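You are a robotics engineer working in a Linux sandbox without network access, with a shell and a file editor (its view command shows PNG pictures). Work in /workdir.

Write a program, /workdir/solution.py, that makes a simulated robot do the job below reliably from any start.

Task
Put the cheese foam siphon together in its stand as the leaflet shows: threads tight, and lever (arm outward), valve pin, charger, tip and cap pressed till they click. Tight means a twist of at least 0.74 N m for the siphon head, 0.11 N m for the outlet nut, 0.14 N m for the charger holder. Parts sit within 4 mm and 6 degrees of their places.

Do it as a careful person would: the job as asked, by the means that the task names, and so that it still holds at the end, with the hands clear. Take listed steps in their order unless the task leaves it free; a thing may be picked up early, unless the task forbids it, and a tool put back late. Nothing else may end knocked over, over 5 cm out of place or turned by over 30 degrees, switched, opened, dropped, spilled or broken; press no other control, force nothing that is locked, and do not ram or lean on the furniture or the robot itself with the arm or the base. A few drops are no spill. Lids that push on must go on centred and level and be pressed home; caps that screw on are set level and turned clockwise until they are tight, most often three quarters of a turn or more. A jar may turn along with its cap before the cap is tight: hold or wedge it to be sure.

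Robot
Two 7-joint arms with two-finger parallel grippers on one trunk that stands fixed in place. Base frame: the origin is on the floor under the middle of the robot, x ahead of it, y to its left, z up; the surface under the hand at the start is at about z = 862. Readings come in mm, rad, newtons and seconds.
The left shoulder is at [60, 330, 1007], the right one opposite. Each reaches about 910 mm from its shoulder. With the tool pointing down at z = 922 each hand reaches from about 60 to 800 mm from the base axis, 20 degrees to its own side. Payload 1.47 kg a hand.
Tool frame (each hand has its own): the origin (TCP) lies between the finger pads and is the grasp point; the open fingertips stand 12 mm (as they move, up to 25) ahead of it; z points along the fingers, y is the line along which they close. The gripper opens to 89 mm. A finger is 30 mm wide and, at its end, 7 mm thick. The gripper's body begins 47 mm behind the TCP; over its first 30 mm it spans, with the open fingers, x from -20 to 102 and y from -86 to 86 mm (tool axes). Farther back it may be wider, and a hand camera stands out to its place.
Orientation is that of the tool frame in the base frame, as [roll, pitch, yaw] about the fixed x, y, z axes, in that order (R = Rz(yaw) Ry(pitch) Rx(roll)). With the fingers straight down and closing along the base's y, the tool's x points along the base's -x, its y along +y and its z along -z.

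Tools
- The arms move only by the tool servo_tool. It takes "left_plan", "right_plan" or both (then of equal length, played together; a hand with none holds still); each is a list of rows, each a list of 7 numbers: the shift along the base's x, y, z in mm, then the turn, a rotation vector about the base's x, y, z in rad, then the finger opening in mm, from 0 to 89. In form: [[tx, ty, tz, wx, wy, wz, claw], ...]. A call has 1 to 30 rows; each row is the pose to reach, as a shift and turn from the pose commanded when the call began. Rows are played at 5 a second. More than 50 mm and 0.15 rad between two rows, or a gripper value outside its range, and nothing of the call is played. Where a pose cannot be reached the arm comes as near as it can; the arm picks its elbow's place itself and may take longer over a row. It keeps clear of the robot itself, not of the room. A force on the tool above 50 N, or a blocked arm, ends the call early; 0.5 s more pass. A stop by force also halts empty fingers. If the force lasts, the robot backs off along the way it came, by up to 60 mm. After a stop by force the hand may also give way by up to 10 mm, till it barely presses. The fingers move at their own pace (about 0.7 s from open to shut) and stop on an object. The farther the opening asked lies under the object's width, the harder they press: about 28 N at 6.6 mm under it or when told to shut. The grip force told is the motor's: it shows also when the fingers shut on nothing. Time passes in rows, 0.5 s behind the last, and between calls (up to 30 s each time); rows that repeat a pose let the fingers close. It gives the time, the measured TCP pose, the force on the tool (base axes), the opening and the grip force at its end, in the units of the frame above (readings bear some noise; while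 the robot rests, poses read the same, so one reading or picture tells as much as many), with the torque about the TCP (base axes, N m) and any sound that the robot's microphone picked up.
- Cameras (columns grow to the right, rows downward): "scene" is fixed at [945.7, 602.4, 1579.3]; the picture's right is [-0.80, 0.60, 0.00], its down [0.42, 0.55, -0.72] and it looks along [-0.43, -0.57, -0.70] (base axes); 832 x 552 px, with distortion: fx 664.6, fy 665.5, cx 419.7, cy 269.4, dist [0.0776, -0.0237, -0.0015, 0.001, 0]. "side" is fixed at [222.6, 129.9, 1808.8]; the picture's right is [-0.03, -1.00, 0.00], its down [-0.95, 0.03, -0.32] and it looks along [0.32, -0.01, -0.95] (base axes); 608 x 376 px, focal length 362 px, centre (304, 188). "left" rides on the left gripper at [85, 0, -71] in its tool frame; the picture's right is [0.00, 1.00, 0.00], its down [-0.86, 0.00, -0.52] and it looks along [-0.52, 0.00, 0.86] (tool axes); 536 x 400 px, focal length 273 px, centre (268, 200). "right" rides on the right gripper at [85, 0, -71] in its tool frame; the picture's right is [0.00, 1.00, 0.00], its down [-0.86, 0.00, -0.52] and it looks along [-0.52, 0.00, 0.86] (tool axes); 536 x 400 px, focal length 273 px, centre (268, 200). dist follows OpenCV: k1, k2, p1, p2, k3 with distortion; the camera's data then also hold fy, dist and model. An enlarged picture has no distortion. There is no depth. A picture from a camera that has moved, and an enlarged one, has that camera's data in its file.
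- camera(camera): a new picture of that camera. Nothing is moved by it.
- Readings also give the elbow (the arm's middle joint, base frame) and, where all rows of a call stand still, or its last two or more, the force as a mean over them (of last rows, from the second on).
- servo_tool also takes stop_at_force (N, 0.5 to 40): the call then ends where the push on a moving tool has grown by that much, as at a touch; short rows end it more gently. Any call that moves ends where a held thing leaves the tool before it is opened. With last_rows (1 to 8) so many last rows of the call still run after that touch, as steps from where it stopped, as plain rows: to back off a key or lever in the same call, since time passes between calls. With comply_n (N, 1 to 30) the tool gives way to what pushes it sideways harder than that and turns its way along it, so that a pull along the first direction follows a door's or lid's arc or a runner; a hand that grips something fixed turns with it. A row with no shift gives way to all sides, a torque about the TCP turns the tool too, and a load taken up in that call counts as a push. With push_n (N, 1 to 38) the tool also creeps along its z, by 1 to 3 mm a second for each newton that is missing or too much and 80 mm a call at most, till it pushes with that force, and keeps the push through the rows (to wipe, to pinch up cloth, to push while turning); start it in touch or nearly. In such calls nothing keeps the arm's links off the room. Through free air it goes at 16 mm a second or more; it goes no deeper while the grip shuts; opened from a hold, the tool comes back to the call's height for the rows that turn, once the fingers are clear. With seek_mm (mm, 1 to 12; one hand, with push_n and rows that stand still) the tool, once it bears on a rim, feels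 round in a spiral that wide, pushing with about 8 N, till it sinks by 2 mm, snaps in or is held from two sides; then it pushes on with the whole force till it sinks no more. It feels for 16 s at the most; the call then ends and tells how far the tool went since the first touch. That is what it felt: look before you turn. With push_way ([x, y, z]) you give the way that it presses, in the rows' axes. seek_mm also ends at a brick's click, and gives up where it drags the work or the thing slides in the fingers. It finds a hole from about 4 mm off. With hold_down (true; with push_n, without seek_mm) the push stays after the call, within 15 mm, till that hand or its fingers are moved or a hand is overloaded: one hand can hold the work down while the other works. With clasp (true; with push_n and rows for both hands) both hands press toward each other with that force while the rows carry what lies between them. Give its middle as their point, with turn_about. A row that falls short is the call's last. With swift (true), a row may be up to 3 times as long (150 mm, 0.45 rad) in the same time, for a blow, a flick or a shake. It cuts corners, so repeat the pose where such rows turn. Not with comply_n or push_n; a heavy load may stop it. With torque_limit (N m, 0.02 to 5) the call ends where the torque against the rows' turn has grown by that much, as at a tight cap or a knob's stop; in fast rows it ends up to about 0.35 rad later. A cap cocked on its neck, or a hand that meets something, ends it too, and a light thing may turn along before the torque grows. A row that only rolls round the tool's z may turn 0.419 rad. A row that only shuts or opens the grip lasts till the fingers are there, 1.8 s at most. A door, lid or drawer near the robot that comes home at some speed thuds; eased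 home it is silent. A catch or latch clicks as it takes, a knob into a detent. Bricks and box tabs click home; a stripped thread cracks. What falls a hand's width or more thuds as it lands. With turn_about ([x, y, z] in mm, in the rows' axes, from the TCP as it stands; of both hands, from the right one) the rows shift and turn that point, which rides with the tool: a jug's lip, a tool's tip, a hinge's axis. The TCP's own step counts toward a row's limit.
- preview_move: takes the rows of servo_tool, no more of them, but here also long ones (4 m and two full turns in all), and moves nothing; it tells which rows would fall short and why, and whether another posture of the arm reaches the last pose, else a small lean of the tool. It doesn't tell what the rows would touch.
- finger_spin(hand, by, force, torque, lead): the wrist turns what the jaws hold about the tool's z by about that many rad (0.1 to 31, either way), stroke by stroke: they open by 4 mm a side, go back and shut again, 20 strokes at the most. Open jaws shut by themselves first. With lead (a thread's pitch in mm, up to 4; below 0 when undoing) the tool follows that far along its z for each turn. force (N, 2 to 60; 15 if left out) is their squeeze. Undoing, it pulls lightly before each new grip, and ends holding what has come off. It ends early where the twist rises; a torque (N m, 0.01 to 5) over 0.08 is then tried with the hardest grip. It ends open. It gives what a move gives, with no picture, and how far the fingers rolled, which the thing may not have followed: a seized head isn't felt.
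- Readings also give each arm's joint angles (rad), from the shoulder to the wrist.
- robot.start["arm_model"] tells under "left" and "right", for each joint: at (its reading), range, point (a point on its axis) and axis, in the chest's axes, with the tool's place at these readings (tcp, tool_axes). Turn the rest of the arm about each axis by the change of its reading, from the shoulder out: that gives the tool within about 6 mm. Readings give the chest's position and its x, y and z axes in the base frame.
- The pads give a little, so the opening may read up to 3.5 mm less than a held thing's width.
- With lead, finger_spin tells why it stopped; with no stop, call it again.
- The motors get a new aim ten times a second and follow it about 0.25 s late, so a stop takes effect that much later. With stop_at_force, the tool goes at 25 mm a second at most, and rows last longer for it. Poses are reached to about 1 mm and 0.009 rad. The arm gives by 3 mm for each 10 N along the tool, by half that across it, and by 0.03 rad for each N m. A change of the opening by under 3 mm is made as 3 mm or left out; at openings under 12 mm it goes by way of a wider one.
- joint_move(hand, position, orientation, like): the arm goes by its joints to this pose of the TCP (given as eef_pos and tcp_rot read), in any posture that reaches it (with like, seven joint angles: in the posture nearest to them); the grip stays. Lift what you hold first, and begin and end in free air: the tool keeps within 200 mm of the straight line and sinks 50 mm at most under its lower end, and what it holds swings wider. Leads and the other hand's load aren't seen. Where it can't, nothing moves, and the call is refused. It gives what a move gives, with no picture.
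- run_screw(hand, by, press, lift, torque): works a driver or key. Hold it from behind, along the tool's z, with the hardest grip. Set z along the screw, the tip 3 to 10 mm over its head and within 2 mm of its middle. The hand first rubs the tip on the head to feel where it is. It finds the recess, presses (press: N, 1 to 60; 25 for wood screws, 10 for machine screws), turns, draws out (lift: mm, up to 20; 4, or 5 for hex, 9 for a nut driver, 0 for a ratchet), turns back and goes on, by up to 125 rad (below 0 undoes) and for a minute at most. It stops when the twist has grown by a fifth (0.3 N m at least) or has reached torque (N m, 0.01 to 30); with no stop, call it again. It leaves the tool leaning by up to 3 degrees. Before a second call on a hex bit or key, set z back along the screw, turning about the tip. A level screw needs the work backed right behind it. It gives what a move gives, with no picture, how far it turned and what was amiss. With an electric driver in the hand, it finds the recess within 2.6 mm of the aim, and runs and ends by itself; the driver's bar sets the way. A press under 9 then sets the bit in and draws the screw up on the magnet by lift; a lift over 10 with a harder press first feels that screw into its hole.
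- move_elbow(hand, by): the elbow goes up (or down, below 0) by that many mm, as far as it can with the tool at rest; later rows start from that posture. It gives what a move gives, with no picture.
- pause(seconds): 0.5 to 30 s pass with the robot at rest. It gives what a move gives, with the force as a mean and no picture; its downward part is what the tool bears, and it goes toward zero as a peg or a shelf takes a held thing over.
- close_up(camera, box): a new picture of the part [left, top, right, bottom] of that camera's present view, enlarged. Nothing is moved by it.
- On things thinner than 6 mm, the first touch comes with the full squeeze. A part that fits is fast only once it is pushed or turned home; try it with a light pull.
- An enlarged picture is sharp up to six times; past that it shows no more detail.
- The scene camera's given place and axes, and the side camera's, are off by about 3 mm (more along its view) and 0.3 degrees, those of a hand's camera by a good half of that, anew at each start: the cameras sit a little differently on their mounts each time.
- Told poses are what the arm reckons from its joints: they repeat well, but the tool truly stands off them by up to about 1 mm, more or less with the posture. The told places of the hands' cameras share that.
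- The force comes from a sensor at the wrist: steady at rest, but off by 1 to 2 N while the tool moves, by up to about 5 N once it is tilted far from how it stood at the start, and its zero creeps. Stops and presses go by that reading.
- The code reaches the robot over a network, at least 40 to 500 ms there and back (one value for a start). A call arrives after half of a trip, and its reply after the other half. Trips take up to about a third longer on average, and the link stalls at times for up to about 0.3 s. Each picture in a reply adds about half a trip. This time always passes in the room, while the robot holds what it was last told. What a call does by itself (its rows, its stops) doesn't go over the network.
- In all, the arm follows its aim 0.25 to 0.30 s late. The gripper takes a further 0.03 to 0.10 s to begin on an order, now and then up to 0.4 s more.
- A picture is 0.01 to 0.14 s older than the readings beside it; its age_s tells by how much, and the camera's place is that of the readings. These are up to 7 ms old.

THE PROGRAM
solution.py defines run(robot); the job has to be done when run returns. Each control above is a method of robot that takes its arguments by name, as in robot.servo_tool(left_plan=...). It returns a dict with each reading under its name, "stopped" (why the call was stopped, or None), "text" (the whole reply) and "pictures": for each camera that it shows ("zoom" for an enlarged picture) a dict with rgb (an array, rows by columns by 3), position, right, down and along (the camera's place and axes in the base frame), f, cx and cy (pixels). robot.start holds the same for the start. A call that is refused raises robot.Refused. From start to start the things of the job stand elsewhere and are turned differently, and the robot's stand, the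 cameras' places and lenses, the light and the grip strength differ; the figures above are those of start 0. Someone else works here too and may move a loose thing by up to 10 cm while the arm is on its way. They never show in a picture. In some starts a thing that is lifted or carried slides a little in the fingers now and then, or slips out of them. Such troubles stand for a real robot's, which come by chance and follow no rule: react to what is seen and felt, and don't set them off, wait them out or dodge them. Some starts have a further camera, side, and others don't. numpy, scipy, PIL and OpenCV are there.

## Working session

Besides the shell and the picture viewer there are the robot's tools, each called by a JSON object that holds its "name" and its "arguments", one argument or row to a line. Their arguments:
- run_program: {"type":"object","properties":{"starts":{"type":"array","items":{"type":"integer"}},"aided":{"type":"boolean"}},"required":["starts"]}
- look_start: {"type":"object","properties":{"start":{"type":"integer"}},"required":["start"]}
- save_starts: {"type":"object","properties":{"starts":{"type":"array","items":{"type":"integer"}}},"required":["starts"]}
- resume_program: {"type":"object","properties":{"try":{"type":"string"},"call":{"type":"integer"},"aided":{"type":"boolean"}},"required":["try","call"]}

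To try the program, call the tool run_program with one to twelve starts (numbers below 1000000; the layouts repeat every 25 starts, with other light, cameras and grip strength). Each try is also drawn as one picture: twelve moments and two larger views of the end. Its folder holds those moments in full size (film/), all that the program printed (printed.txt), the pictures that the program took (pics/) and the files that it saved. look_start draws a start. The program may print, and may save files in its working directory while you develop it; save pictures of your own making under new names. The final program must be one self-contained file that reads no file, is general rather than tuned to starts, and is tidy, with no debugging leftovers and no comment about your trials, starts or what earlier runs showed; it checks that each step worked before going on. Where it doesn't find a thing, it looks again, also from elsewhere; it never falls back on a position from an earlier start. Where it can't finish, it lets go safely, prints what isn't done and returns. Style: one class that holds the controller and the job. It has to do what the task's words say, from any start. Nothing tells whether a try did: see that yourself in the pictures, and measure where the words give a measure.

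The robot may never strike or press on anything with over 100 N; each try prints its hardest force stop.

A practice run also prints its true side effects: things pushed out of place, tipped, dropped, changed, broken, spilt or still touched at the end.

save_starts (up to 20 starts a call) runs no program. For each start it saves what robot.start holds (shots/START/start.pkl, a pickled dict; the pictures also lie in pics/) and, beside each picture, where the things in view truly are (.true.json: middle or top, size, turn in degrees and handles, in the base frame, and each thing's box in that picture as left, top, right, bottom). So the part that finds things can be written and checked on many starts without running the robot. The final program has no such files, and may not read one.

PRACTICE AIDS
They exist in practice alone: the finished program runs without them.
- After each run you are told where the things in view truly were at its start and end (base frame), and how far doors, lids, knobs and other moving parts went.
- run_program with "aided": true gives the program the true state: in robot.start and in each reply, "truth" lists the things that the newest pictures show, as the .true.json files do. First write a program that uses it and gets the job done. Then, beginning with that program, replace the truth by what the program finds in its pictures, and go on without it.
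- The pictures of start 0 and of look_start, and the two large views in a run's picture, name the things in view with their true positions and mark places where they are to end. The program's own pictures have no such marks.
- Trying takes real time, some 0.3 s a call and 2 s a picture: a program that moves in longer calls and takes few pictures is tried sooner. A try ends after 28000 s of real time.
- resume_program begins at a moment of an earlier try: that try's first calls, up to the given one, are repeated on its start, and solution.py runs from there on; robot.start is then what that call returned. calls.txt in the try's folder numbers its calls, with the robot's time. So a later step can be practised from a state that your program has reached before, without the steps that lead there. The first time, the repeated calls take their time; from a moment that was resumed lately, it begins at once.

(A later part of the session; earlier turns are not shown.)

{"name": "run_program", "arguments": {
  "starts": [314,315,316,318,319,320,321,322]
}}

```text
start 314: the program ran to its end; ended at 1382 s after 724 calls; force stops 0; side effects: none; picture: runs/091_start314/film.png
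truly, at the start (base frame, mm): siphon stand middle [575.0, 4.0, 881.0], turned 158.0 degrees; siphon bottle middle [708.0, 97.0, 934.0], turned 14.0 degrees; neck sieve middle [475.0, 110.0, 871.0], turned 63.0 degrees; head gasket middle [685.0, 216.0, 867.0], turned 152.0 degrees; siphon head middle [789.0, 159.0, 884.0], turned 62.0 degrees; siphon lever middle [455.0, -190.0, 870.0], turned 143.0 degrees; brass valve pin middle [540.0, 201.0, 866.0], turned 4.0 degrees; outlet nut middle [378.0, -38.0, 873.0], turned -112.0 degrees; gas charger middle [467.0, -103.0, 871.0], turned 166.0 degrees; charger holder middle [484.0, -300.0, 875.0], turned 36.0 degrees; foam tip middle [385.0, 60.0, 871.0], turned 162.0 degrees; tip cap middle [610.0, -113.0, 871.0], turned -54.0 degrees; small drying block middle [484.0, -208.0, 878.0], turned -134.0 degrees
truly, at the end (base frame, mm): siphon stand middle [482.0, -18.0, 881.0], turned 158.0 degrees; siphon bottle middle [482.0, -17.0, 942.0], turned 166.0 degrees; neck sieve middle [482.0, -17.0, 1010.0], turned -177.0 degrees; head gasket middle [482.0, -16.0, 1018.0], turned -125.0 degrees; siphon head middle [482.0, -17.0, 1025.0], turned -48.0 degrees; siphon lever middle [455.0, -37.0, 1031.0], turned -47.0 degrees; brass valve pin middle [470.0, -5.0, 1050.0], turned 69.0 degrees; outlet nut middle [470.0, -5.0, 1057.0], turned -13.0 degrees; gas charger middle [492.0, -28.0, 1067.0], turned -78.0 degrees; charger holder middle [492.0, -29.0, 1074.0], turned -73.0 degrees; foam tip middle [470.0, -5.0, 1088.0], turned 103.0 degrees; tip cap middle [470.0, -5.0, 1104.0], turned -136.0 degrees; small drying block middle [484.0, -208.0, 878.0], turned -134.0 degrees
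The head is tight at 0.81 N m.
The lever is pressed home, with a click.
The pin is pressed home, with a click.
The nut is tight at 0.20 N m.
The charger is pressed home, with a click.
The holder is tight at 0.22 N m.
The tip is pressed home, with a click.
The cap is pressed home, with a click.
The siphon is put together.

start 315: the program ran to its end; ended at 1460 s after 778 calls; force stops 0; side effects: none; picture: runs/091_start315/film.png
truly, at the start (base frame, mm): siphon stand middle [694.0, 209.0, 881.0], turned 2.0 degrees; siphon bottle middle [813.0, 92.0, 934.0], turned -77.0 degrees; neck sieve middle [539.0, -39.0, 871.0], turned 59.0 degrees; head gasket middle [551.0, 84.0, 867.0], turned -136.0 degrees; siphon head middle [632.0, 17.0, 884.0], turned -77.0 degrees; siphon lever middle [282.0, -63.0, 874.0], turned -70.0 degrees; brass valve pin middle [376.0, -21.0, 866.0], turned 86.0 degrees; outlet nut middle [509.0, 33.0, 873.0], turned 155.0 degrees; gas charger middle [332.0, -71.0, 871.0], turned -99.0 degrees; charger holder middle [466.0, -72.0, 875.0], turned -46.0 degrees; foam tip middle [387.0, -121.0, 871.0], turned 127.0 degrees; tip cap middle [755.0, -7.0, 871.0], turned -167.0 degrees; small drying block middle [476.0, -193.0, 878.0], turned -135.0 degrees
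truly, at the end (base frame, mm): siphon stand middle [503.0, 81.0, 881.0], turned 2.0 degrees; siphon bottle middle [502.0, 81.0, 942.0], turned -121.0 degrees; neck sieve middle [502.0, 81.0, 1010.0], turned 63.0 degrees; head gasket middle [503.0, 81.0, 1018.0], turned -75.0 degrees; siphon head middle [502.0, 81.0, 1025.0], turned 105.0 degrees; siphon lever middle [535.0, 86.0, 1031.0], turned 106.0 degrees; brass valve pin middle [506.0, 64.0, 1050.0], turned -120.0 degrees; outlet nut middle [506.0, 64.0, 1057.0], turned 168.0 degrees; gas charger middle [498.0, 95.0, 1067.0], turned 97.0 degrees; charger holder middle [498.0, 95.0, 1074.0], turned 107.0 degrees; foam tip middle [506.0, 64.0, 1088.0], turned -75.0 degrees; tip cap middle [506.0, 64.0, 1104.0], turned -130.0 degrees; small drying block middle [476.0, -193.0, 878.0], turned -135.0 degrees
The head is tight at 0.96 N m.
The lever is pressed home, with a click.
The pin is pressed home, with a click.
The nut is tight at 0.19 N m.
The charger is pressed home, with a click.
The holder is tight at 0.23 N m.
The tip is pressed home, with a click.
The cap is pressed home, with a click.
The siphon is put together.

start 316: the program ran to its end; ended at 1456 s after 811 calls; force stops 0; side effects: none; picture: runs/091_start316/film.png
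truly, at the start (base frame, mm): siphon stand middle [615.0, 202.0, 881.0], turned 4.0 degrees; siphon bottle middle [743.0, 223.0, 934.0], turned 161.0 degrees; neck sieve middle [705.0, -61.0, 871.0], turned -149.0 degrees; head gasket middle [618.0, -12.0, 867.0], turned -113.0 degrees; siphon head middle [478.0, 189.0, 884.0], turned 148.0 degrees; siphon lever middle [587.0, -91.0, 868.0], turned 58.0 degrees; brass valve pin middle [526.0, 15.0, 866.0], turned 58.0 degrees; outlet nut middle [539.0, -339.0, 873.0], turned -48.0 degrees; gas charger middle [811.0, -283.0, 871.0], turned 122.0 degrees; charger holder middle [587.0, -267.0, 875.0], turned -21.0 degrees; foam tip middle [682.0, 22.0, 871.0], turned 136.0 degrees; tip cap middle [510.0, -76.0, 871.0], turned 1.0 degrees
truly, at the end (base frame, mm): siphon stand middle [537.0, 133.0, 881.0], turned 4.0 degrees; siphon bottle middle [538.0, 132.0, 942.0], turned -119.0 degrees; neck sieve middle [538.0, 133.0, 1010.0], turned -40.0 degrees; head gasket middle [538.0, 133.0, 1018.0], turned -16.0 degrees; siphon head middle [538.0, 132.0, 1025.0], turned 77.0 degrees; siphon lever middle [570.0, 121.0, 1031.0], turned 76.0 degrees; brass valve pin middle [534.0, 116.0, 1050.0], turned -101.0 degrees; outlet nut middle [534.0, 116.0, 1057.0], turned 156.0 degrees; gas charger middle [541.0, 147.0, 1067.0], turned 69.0 degrees; charger holder middle [541.0, 147.0, 1074.0], turned -97.0 degrees; foam tip middle [534.0, 116.0, 1088.0], turned -71.0 degrees; tip cap middle [534.0, 116.0, 1104.0], turned 111.0 degrees
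The head is tight at 0.82 N m.
The lever is pressed home, with a click.
The pin is pressed home, with a click.
The nut is tight at 0.19 N m.
The charger is pressed home, with a click.
The holder is tight at 0.22 N m.
The tip is pressed home, with a click.
The cap is pressed home, with a click.
The siphon is put together.

start 318: the program ran to its end; ended at 1484 s after 866 calls; force stops 0; side effects: none; picture: runs/091_start318/film.png
truly, at the start (base frame, mm): siphon stand middle [537.0, -18.0, 881.0], turned -94.0 degrees; siphon bottle middle [430.0, 227.0, 934.0], turned -11.0 degrees; neck sieve middle [553.0, 118.0, 871.0], turned -81.0 degrees; head gasket middle [474.0, 117.0, 867.0], turned -37.0 degrees; siphon head middle [616.0, 224.0, 884.0], turned -59.0 degrees; siphon lever middle [748.0, 6.0, 856.0], turned -37.0 degrees; brass valve pin middle [520.0, -112.0, 866.0], turned 47.0 degrees; outlet nut middle [448.0, -250.0, 873.0], turned -148.0 degrees; gas charger middle [451.0, -116.0, 871.0], turned -175.0 degrees; charger holder middle [663.0, 12.0, 875.0], turned -20.0 degrees; foam tip middle [686.0, -292.0, 871.0], turned 155.0 degrees; tip cap middle [435.0, -39.0, 871.0], turned 145.0 degrees; small drying block middle [623.0, -200.0, 878.0], turned -90.0 degrees
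truly, at the end (base frame, mm): siphon stand middle [463.0, -2.0, 881.0], turned -95.0 degrees; siphon bottle middle [463.0, -1.0, 942.0], turned -178.0 degrees; neck sieve middle [464.0, -1.0, 1010.0], turned 94.0 degrees; head gasket middle [464.0, -1.0, 1018.0], turned 151.0 degrees; siphon head middle [463.0, -1.0, 1025.0], turned -84.0 degrees; siphon lever middle [429.0, -2.0, 1031.0], turned -84.0 degrees; brass valve pin middle [461.0, 16.0, 1050.0], turned -60.0 degrees; outlet nut middle [461.0, 16.0, 1057.0], turned -176.0 degrees; gas charger middle [465.0, -16.0, 1067.0], turned -81.0 degrees; charger holder middle [465.0, -16.0, 1074.0], turned 110.0 degrees; foam tip middle [461.0, 16.0, 1088.0], turned 128.0 degrees; tip cap middle [461.0, 16.0, 1104.0], turned 136.0 degrees
The head is tight at 0.93 N m.
The lever is pressed home, with a click.
The pin is pressed home, with a click.
The nut is tight at 0.35 N m.
The charger is pressed home, with a click.
The holder is tight at 0.22 N m.
The tip is pressed home, with a click.
The cap is pressed home, with a click.
The siphon is put together.

start 319: the program ran to its end; ended at 1344 s after 790 calls; force stops 0; side effects: none; picture: runs/091_start319/film.png
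truly, at the start (base frame, mm): siphon stand middle [513.0, -29.0, 881.0], turned -137.0 degrees; siphon bottle middle [615.0, -105.0, 934.0], turned -2.0 degrees; neck sieve middle [602.0, 93.0, 871.0], turned 43.0 degrees; head gasket middle [523.0, 146.0, 867.0], turned -81.0 degrees; siphon head middle [671.0, 46.0, 884.0], turned 9.0 degrees; siphon lever middle [370.0, -230.0, 870.0], turned 45.0 degrees; brass valve pin middle [350.0, -143.0, 866.0], turned 93.0 degrees; outlet nut middle [414.0, 87.0, 873.0], turned -37.0 degrees; gas charger middle [559.0, -188.0, 871.0], turned 17.0 degrees; charger holder middle [285.0, -142.0, 875.0], turned -44.0 degrees; foam tip middle [433.0, -83.0, 871.0], turned -25.0 degrees; tip cap middle [374.0, -12.0, 871.0], turned 37.0 degrees; small drying block middle [427.0, -202.0, 878.0], turned -132.0 degrees
truly, at the end (base frame, mm): siphon stand middle [513.0, -29.0, 881.0], turned -137.0 degrees; siphon bottle middle [513.0, -28.0, 942.0], turned 136.0 degrees; neck sieve middle [512.0, -28.0, 1010.0], turned 137.0 degrees; head gasket middle [512.0, -29.0, 1018.0], turned 28.0 degrees; siphon head middle [513.0, -28.0, 1025.0], turned -75.0 degrees; siphon lever middle [480.0, -34.0, 1031.0], turned -73.0 degrees; brass valve pin middle [509.0, -12.0, 1050.0], turned -28.0 degrees; outlet nut middle [509.0, -12.0, 1057.0], turned -29.0 degrees; gas charger middle [517.0, -43.0, 1067.0], turned -72.0 degrees; charger holder middle [517.0, -43.0, 1074.0], turned -70.0 degrees; foam tip middle [509.0, -12.0, 1088.0], turned 90.0 degrees; tip cap middle [509.0, -12.0, 1104.0], turned -95.0 degrees; small drying block middle [427.0, -202.0, 878.0], turned -132.0 degrees
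The head is tight at 0.97 N m.
The lever is pressed home, with a click.
The pin is pressed home, with a click.
The nut is tight at 0.20 N m.
The charger is pressed home, with a click.
The holder is tight at 0.24 N m.
The tip is pressed home, with a click.
The cap is pressed home, with a click.
The siphon is put together.

start 320: the program ran to its end; ended at 1481 s after 781 calls; force stops 0; side effects: none; picture: runs/091_start320/film.png
truly, at the start (base frame, mm): siphon stand middle [618.0, -32.0, 881.0], turned -27.0 degrees; siphon bottle middle [662.0, 175.0, 934.0], turned -53.0 degrees; neck sieve middle [771.0, 175.0, 871.0], turned -42.0 degrees; head gasket middle [558.0, 84.0, 867.0], turned -52.0 degrees; siphon head middle [622.0, 263.0, 884.0], turned 69.0 degrees; siphon lever middle [287.0, -175.0, 868.0], turned -88.0 degrees; brass valve pin middle [314.0, -112.0, 866.0], turned 124.0 degrees; outlet nut middle [237.0, -62.0, 873.0], turned 95.0 degrees; gas charger middle [407.0, -30.0, 871.0], turned -41.0 degrees; charger holder middle [363.0, -69.0, 875.0], turned -23.0 degrees; foam tip middle [442.0, 97.0, 871.0], turned -85.0 degrees; tip cap middle [470.0, 28.0, 871.0], turned -20.0 degrees; small drying block middle [476.0, -193.0, 878.0], turned -135.0 degrees
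truly, at the end (base frame, mm): siphon stand middle [477.0, -47.0, 881.0], turned -28.0 degrees; siphon bottle middle [477.0, -46.0, 942.0], turned -119.0 degrees; neck sieve middle [477.0, -46.0, 1010.0], turned -158.0 degrees; head gasket middle [478.0, -46.0, 1018.0], turned -134.0 degrees; siphon head middle [477.0, -46.0, 1025.0], turned 109.0 degrees; siphon lever middle [510.0, -38.0, 1031.0], turned 108.0 degrees; brass valve pin middle [483.0, -62.0, 1050.0], turned -99.0 degrees; outlet nut middle [483.0, -62.0, 1057.0], turned 175.0 degrees; gas charger middle [472.0, -32.0, 1067.0], turned -55.0 degrees; charger holder middle [472.0, -32.0, 1074.0], turned 101.0 degrees; foam tip middle [483.0, -62.0, 1088.0], turned -71.0 degrees; tip cap middle [483.0, -62.0, 1104.0], turned 173.0 degrees; small drying block middle [476.0, -193.0, 878.0], turned -135.0 degrees
The head is tight at 1.05 N m.
The lever is pressed home, with a click.
The pin is pressed home, with a click.
The nut is tight at 0.21 N m.
The charger is pressed home, with a click.
The holder is tight at 0.23 N m.
The tip is pressed home, with a click.
The cap is pressed home, with a click.
The siphon is put together.

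start 321: the program ran to its end; ended at 1310 s after 721 calls; force stops 0; side effects: none; picture: runs/091_start321/film.png
truly, at the start (base frame, mm): siphon stand middle [507.0, -14.0, 881.0], turned -98.0 degrees; siphon bottle middle [656.0, -68.0, 934.0], turned -100.0 degrees; neck sieve middle [728.0, 47.0, 871.0], turned -36.0 degrees; head gasket middle [700.0, 145.0, 867.0], turned 167.0 degrees; siphon head middle [584.0, 156.0, 884.0], turned -94.0 degrees; siphon lever middle [277.0, -214.0, 868.0], turned 178.0 degrees; brass valve pin middle [362.0, 33.0, 866.0], turned -134.0 degrees; outlet nut middle [351.0, -49.0, 873.0], turned 61.0 degrees; gas charger middle [354.0, -260.0, 876.0], turned 129.0 degrees; charger holder middle [549.0, -169.0, 875.0], turned 129.0 degrees; foam tip middle [381.0, -134.0, 871.0], turned 149.0 degrees; tip cap middle [486.0, 133.0, 871.0], turned -1.0 degrees; small drying block middle [438.0, -235.0, 878.0], turned -142.0 degrees
truly, at the end (base frame, mm): siphon stand middle [480.0, -34.0, 881.0], turned -98.0 degrees; siphon bottle middle [479.0, -33.0, 942.0], turned -51.0 degrees; neck sieve middle [479.0, -33.0, 1010.0], turned -31.0 degrees; head gasket middle [478.0, -33.0, 1018.0], turned 144.0 degrees; siphon head middle [479.0, -33.0, 1025.0], turned 77.0 degrees; siphon lever middle [511.0, -44.0, 1031.0], turned 76.0 degrees; brass valve pin middle [475.0, -50.0, 1050.0], turned -98.0 degrees; outlet nut middle [475.0, -50.0, 1057.0], turned 174.0 degrees; gas charger middle [483.0, -19.0, 1067.0], turned -122.0 degrees; charger holder middle [483.0, -19.0, 1074.0], turned -82.0 degrees; foam tip middle [475.0, -50.0, 1088.0], turned -100.0 degrees; tip cap middle [475.0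, -50.0, 1104.0], turned 16.0 degrees; small drying block middle [438.0, -235.0, 878.0], turned -142.0 degrees
The head is tight at 1.00 N m.
The lever is pressed home, with a click.
The pin is pressed home, with a click.
The nut is tight at 0.19 N m.
The charger is pressed home, with a click.
The holder is tight at 0.22 N m.
The tip is pressed home, with a click.
The cap is pressed home, with a click.
The siphon is put together.

start 322: the program ran to its end; ended at 1271 s after 735 calls; force stops 0; side effects: none; picture: runs/091_start322/film.png
truly, at the start (base frame, mm): siphon stand middle [370.0, -23.0, 881.0], turned -65.0 degrees; siphon bottle middle [586.0, 80.0, 934.0], turned -129.0 degrees; neck sieve middle [733.0, 73.0, 871.0], turned -78.0 degrees; head gasket middle [522.0, 199.0, 867.0], turned -4.0 degrees; siphon head middle [732.0, 182.0, 884.0], turned -54.0 degrees; siphon lever middle [521.0, -238.0, 868.0], turned -171.0 degrees; brass valve pin middle [633.0, 190.0, 866.0], turned -90.0 degrees; outlet nut middle [632.0, 12.0, 873.0], turned -64.0 degrees; gas charger middle [466.0, -110.0, 871.0], turned 163.0 degrees; charger holder middle [540.0, -41.0, 875.0], turned 144.0 degrees; foam tip middle [620.0, -124.0, 871.0], turned 114.0 degrees; tip cap middle [655.0, -59.0, 871.0], turned -132.0 degrees; small drying block middle [476.0, -193.0, 878.0], turned -135.0 degrees
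truly, at the end (base frame, mm): siphon stand middle [370.0, -23.0, 881.0], turned -65.0 degrees; siphon bottle middle [371.0, -24.0, 942.0], turned -16.0 degrees; neck sieve middle [371.0, -24.0, 1010.0], turned -23.0 degrees; head gasket middle [370.0, -23.0, 1018.0], turned 34.0 degrees; siphon head middle [371.0, -24.0, 1025.0], turned 156.0 degrees; siphon lever middle [387.0, 5.0, 1031.0], turned 157.0 degrees; brass valve pin middle [386.0, -31.0, 1050.0], turned 50.0 degrees; outlet nut middle [386.0, -31.0, 1057.0], turned -156.0 degrees; gas charger middle [357.0, -18.0, 1067.0], turned -139.0 degrees; charger holder middle [357.0, -18.0, 1074.0], turned 67.0 degrees; foam tip middle [386.0, -31.0, 1088.0], turned -25.0 degrees; tip cap middle [386.0, -31.0, 1104.0], turned -23.0 degrees; small drying block middle [476.0, -193.0, 878.0], turned -135.0 degrees
The head is tight at 0.95 N m.
The lever is pressed home, with a click.
The pin is pressed home, with a click.
The nut is tight at 0.18 N m.
The charger is pressed home, with a click.
The holder is tight at 0.23 N m.
The tip is pressed home, with a click.
The cap is pressed home, with a click.
The siphon is put together.
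```

```bash
cd /workdir; cmp solution.py tmp/final_v13.py && echo same; python3 -m pyflakes solution.py 2>&1 | head; grep -nE "open\(|pickle|import os|truth|print\(" solution.py; python3 - <<'E'
import ast,re
t=open('/workdir/solution.py').read(); m=ast.parse(t)
names=[n.name for n in ast.walk(m) if isinstance(n,ast.FunctionDef)]+[x.id for n in m.body if isinstance(n,ast.Assign) for y in n.targets for x in ast.walk(y) if isinstance(x,ast.Name)]
print('unused:',[n for n in names if len(re.findall(r'\b%s\b'%n,t))<2]); print('classes:',[n.name for n in m.body if isinstance(n,ast.ClassDef)])
E
```

```text
same
python3.13: No module named pyflakes
1537:            print(f"The {name} has slipped from the fingers.")
2007:                print(f"The {name} is tight at {reached:.2f} N m.")
2107:            print(f"The {name} is pressed home, {'with' if self.clicks else 'without'} a click.")
2225:                print("Broken off:", repr(trouble))
2227:        print("Not fitted: " + ", ".join(missing) if missing else "The siphon is put together.")
unused: ['__init__']
classes: ['SiphonAssembler']
```

View /workdir/runs/091_start322/film.png

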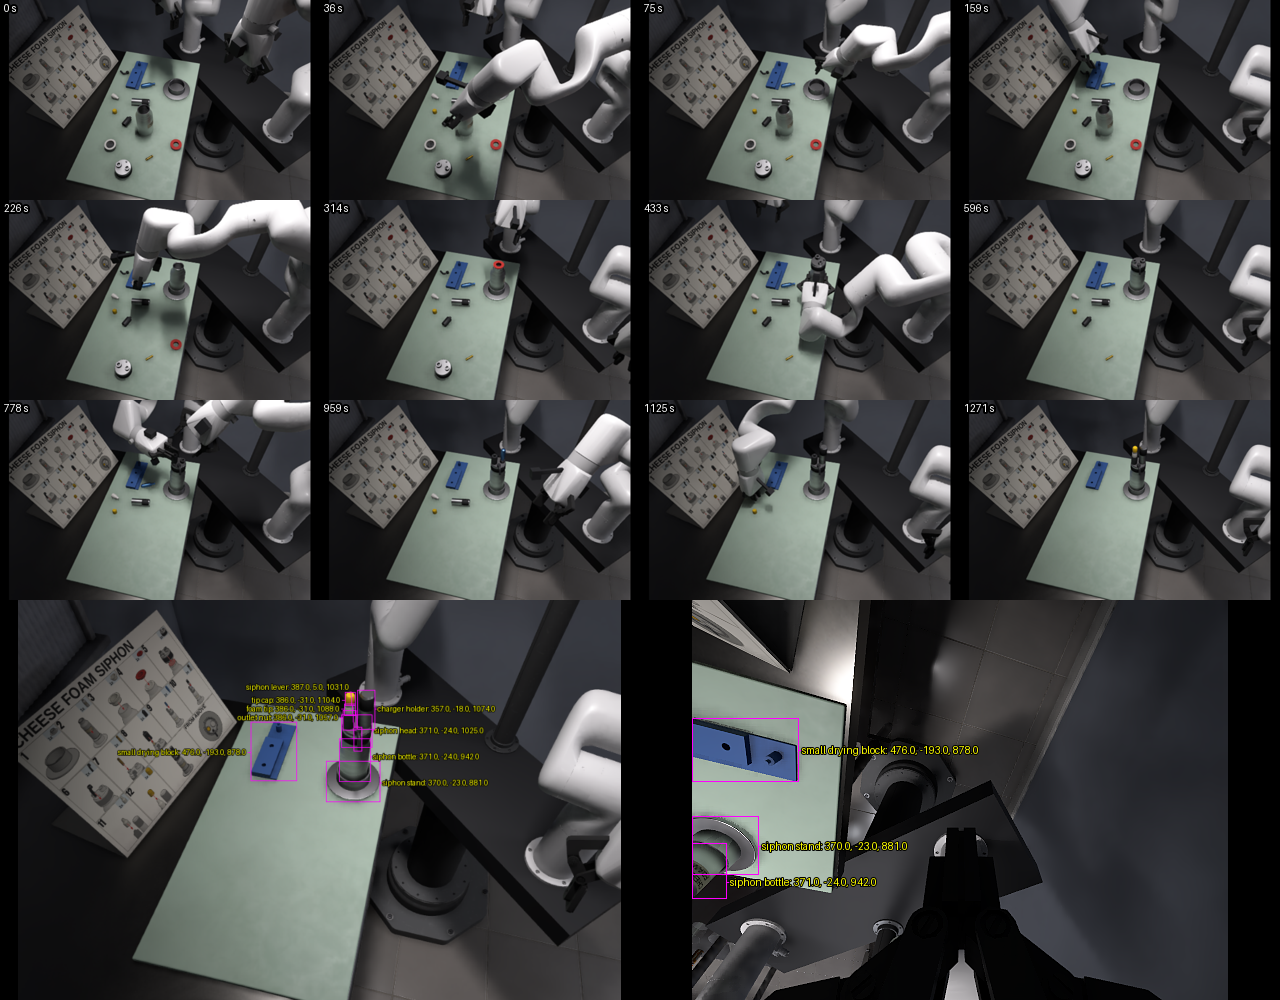

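{"name": "run_program", "arguments": {
  "starts": [323,326,332,342]
}}

```text
start 323: the program ran to its end; ended at 1186 s after 733 calls; force stops 0; side effects: none; picture: runs/092_start323/film.png
truly, at the start (base frame, mm): siphon stand middle [501.0, -28.0, 881.0], turned 133.0 degrees; siphon bottle middle [628.0, 82.0, 934.0], turned -43.0 degrees; neck sieve middle [686.0, 159.0, 871.0], turned 57.0 degrees; head gasket middle [622.0, 203.0, 867.0], turned 153.0 degrees; siphon head middle [658.0, -41.0, 884.0], turned 116.0 degrees; siphon lever middle [341.0, -37.0, 868.0], turned -81.0 degrees; brass valve pin middle [493.0, 152.0, 866.0], turned 10.0 degrees; outlet nut middle [385.0, -70.0, 873.0], turned -94.0 degrees; gas charger middle [528.0, -145.0, 871.0], turned 112.0 degrees; charger holder middle [359.0, -232.0, 875.0], turned -166.0 degrees; foam tip middle [296.0, -198.0, 871.0], turned 32.0 degrees; tip cap middle [306.0, -92.0, 871.0], turned -32.0 degrees; small drying block middle [525.0, -212.0, 878.0], turned -132.0 degrees
truly, at the end (base frame, mm): siphon stand middle [501.0, -28.0, 881.0], turned 133.0 degrees; siphon bottle middle [500.0, -28.0, 942.0], turned -27.0 degrees; neck sieve middle [499.0, -28.0, 1010.0], turned 31.0 degrees; head gasket middle [499.0, -28.0, 1018.0], turned 135.0 degrees; siphon head middle [500.0, -28.0, 1025.0], turned -81.0 degrees; siphon lever middle [466.0, -30.0, 1031.0], turned -81.0 degrees; brass valve pin middle [497.0, -11.0, 1050.0], turned 65.0 degrees; outlet nut middle [497.0, -11.0, 1057.0], turned -37.0 degrees; gas charger middle [502.0, -43.0, 1067.0], turned -74.0 degrees; charger holder middle [502.0, -43.0, 1074.0], turned -89.0 degrees; foam tip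 middle [497.0, -11.0, 1088.0], turned 97.0 degrees; tip cap middle [497.0, -11.0, 1104.0], turned 33.0 degrees; small drying block middle [525.0, -212.0, 878.0], turned -132.0 degrees
The head is tight at 0.95 N m.
The lever is pressed home, with a click.
The pin is pressed home, with a click.
The nut is tight at 0.20 N m.
The charger is pressed home, with a click.
The holder is tight at 0.22 N m.
The tip is pressed home, with a click.
The cap is pressed home, with a click.
The siphon is put together.

start 326: the program ran to its end; ended at 1251 s after 755 calls; force stops 0; side effects: none; picture: runs/092_start326/film.png
truly, at the start (base frame, mm): siphon stand middle [523.0, -28.0, 881.0], turned -135.0 degrees; siphon bottle middle [590.0, -129.0, 934.0], turned 140.0 degrees; neck sieve middle [671.0, 19.0, 871.0], turned -21.0 degrees; head gasket middle [570.0, 215.0, 867.0], turned 143.0 degrees; siphon head middle [754.0, 66.0, 884.0], turned 24.0 degrees; siphon lever middle [253.0, -174.0, 868.0], turned 90.0 degrees; brass valve pin middle [310.0, -59.0, 866.0], turned 68.0 degrees; outlet nut middle [449.0, 38.0, 873.0], turned 1.0 degrees; gas charger middle [638.0, -57.0, 871.0], turned 71.0 degrees; charger holder middle [308.0, -282.0, 875.0], turned 134.0 degrees; foam tip middle [329.0, -119.0, 871.0], turned -144.0 degrees; tip cap middle [385.0, 50.0, 871.0], turned 79.0 degrees; small drying block middle [441.0, -228.0, 878.0], turned -135.0 degrees; leaflet middle [704.0, -309.0, 983.0], turned -141.0 degrees
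truly, at the end (base frame, mm): siphon stand middle [469.0, -53.0, 881.0], turned -135.0 degrees; siphon bottle middle [471.0, -53.0, 942.0], turned 63.0 degrees; neck sieve middle [471.0, -54.0, 1010.0], turned -94.0 degrees; head gasket middle [471.0, -54.0, 1018.0], turned 38.0 degrees; siphon head middle [471.0, -53.0, 1025.0], turned 74.0 degrees; siphon lever middle [502.0, -66.0, 1031.0], turned 71.0 degrees; brass valve pin middle [466.0, -69.0, 1050.0], turned 139.0 degrees; outlet nut middle [466.0, -69.0, 1057.0], turned 167.0 degrees; gas charger middle [475.0, -39.0, 1067.0], turned 38.0 degrees; charger holder middle [475.0, -39.0, 1074.0], turned -111.0 degrees; foam tip middle [466.0, -69.0, 1088.0], turned -108.0 degrees; tip cap middle [466.0, -69.0, 1104.0], turned 66.0 degrees; small drying block middle [441.0, -228.0, 878.0], turned -135.0 degrees; leaflet middle [727.0, -340.0, 983.0], turned -137.0 degrees
The head is tight at 0.96 N m.
The lever is pressed home, with a click.
The pin is pressed home, with a click.
The nut is tight at 0.20 N m.
The charger is pressed home, with a click.
The holder is tight at 0.21 N m.
The tip is pressed home, with a click.
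The cap is pressed home, with a click.
The siphon is put together.

start 332: the program ran to its end; ended at 1246 s after 752 calls; force stops 0; side effects: none; picture: runs/092_start332/film.png
truly, at the start (base frame, mm): siphon stand middle [344.0, -46.0, 881.0], turned 137.0 degrees; siphon bottle middle [697.0, 201.0, 934.0], turned -129.0 degrees; neck sieve middle [698.0, 48.0, 871.0], turned -137.0 degrees; head gasket middle [787.0, 121.0, 867.0], turned -149.0 degrees; siphon head middle [632.0, 253.0, 884.0], turned 126.0 degrees; siphon lever middle [436.0, -55.0, 868.0], turned 120.0 degrees; brass valve pin middle [525.0, -20.0, 866.0], turned -101.0 degrees; outlet nut middle [619.0, -149.0, 873.0], turned 108.0 degrees; gas charger middle [614.0, 65.0, 871.0], turned -111.0 degrees; charger holder middle [685.0, -83.0, 875.0], turned 25.0 degrees; foam tip middle [517.0, 128.0, 871.0], turned -15.0 degrees; tip cap middle [586.0, 209.0, 871.0], turned -133.0 degrees; small drying block middle [511.0, -158.0, 878.0], turned -135.0 degrees
truly, at the end (base frame, mm): siphon stand middle [344.0, -46.0, 881.0], turned 137.0 degrees; siphon bottle middle [343.0, -45.0, 942.0], turned -56.0 degrees; neck sieve middle [343.0, -46.0, 1010.0], turned 176.0 degrees; head gasket middle [343.0, -46.0, 1018.0], turned 124.0 degrees; siphon head middle [343.0, -45.0, 1025.0], turned -112.0 degrees; siphon lever middle [313.0, -31.0, 1031.0], turned -109.0 degrees; brass valve pin middle [350.0, -30.0, 1050.0], turned 18.0 degrees; outlet nut middle [350.0, -30.0, 1057.0], turned -106.0 degrees; gas charger middle [338.0, -59.0, 1067.0], turned -68.0 degrees; charger holder middle [338.0, -59.0, 1074.0], turned -64.0 degrees; foam tip middle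 [350.0, -30.0, 1088.0], turned 67.0 degrees; tip cap middle [350.0, -30.0, 1104.0], turned -134.0 degrees
The head is tight at 0.96 N m.
The lever is pressed home, with a click.
The pin is pressed home, with a click.
The nut is tight at 0.20 N m.
The charger is pressed home, with a click.
The holder is tight at 0.24 N m.
The tip is pressed home, with a click.
The cap is pressed home, with a click.
The siphon is put together.

start 342: the program ran to its end; ended at 1804 s after 1094 calls; force stops 0; side effects: none; picture: runs/092_start342/film.png
truly, at the start (base frame, mm): siphon stand middle [671.0, 95.0, 881.0], turned -130.0 degrees; siphon bottle middle [833.0, 158.0, 934.0], turned 92.0 degrees; neck sieve middle [460.0, 56.0, 871.0], turned 106.0 degrees; head gasket middle [655.0, 297.0, 867.0], turned 99.0 degrees; siphon head middle [770.0, 264.0, 884.0], turned -43.0 degrees; siphon lever middle [816.0, 58.0, 868.0], turned -50.0 degrees; brass valve pin middle [314.0, -59.0, 866.0], turned -18.0 degrees; outlet nut middle [595.0, 220.0, 873.0], turned -60.0 degrees; gas charger middle [501.0, -223.0, 876.0], turned -21.0 degrees; charger holder middle [427.0, -80.0, 875.0], turned -34.0 degrees; foam tip middle [569.0, 58.0, 871.0], turned 55.0 degrees; tip cap middle [634.0, -8.0, 871.0], turned -83.0 degrees; small drying block middle [554.0, -161.0, 878.0], turned -127.0 degrees
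truly, at the end (base frame, mm): siphon stand middle [439.0, -78.0, 881.0], turned -131.0 degrees; siphon bottle middle [440.0, -77.0, 942.0], turned 114.0 degrees; neck sieve middle [440.0, -76.0, 1010.0], turned -80.0 degrees; head gasket middle [439.0, -77.0, 1018.0], turned -115.0 degrees; siphon head middle [440.0, -77.0, 1025.0], turned -85.0 degrees; siphon lever middle [406.0, -77.0, 1031.0], turned -84.0 degrees; brass valve pin middle [438.0, -60.0, 1050.0], turned -71.0 degrees; outlet nut middle [438.0, -60.0, 1057.0], turned -45.0 degrees; gas charger middle [441.0, -92.0, 1067.0], turned -76.0 degrees; charger holder middle [441.0, -92.0, 1074.0], turned -109.0 degrees; foam tip middle [438.0, -60.0, 1088.0], turned 108.0 degrees; tip cap middle [438.0, -60.0, 1104.0], turned -19.0 degrees
The head is tight at 0.89 N m.
The lever is pressed home, with a click.
The pin is pressed home, with a click.
The nut is tight at 0.18 N m.
The charger is pressed home, with a click.
The holder is tight at 0.22 N m.
The tip is pressed home, with a click.
The cap is pressed home, with a click.
The siphon is put together.
```

```bash
cd /workdir; cmp solution.py tmp/final_v13.py && echo same; grep -c slipped runs/09[12]_start*/printed.txt
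```

```text
same
runs/091_start314/printed.txt:0
runs/091_start315/printed.txt:0
runs/091_start316/printed.txt:0
runs/091_start318/printed.txt:0
runs/091_start319/printed.txt:0
runs/091_start320/printed.txt:0
runs/091_start321/printed.txt:0
runs/091_start322/printed.txt:0
runs/092_start323/printed.txt:0
runs/092_start326/printed.txt:0
runs/092_start332/printed.txt:0
runs/092_start342/printed.txt:0
```

View /workdir/runs/092_start326/film.png

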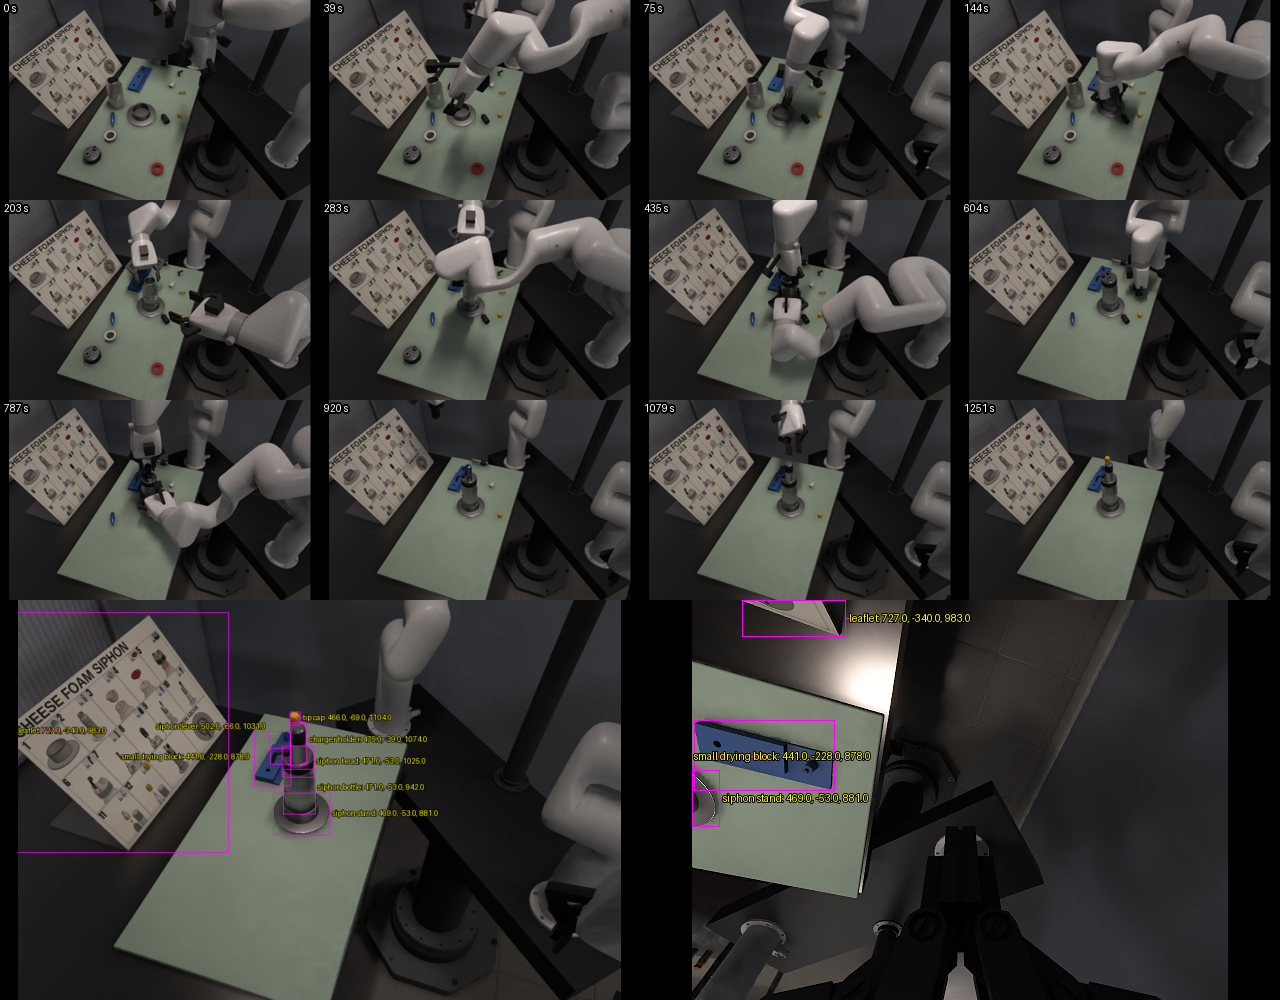

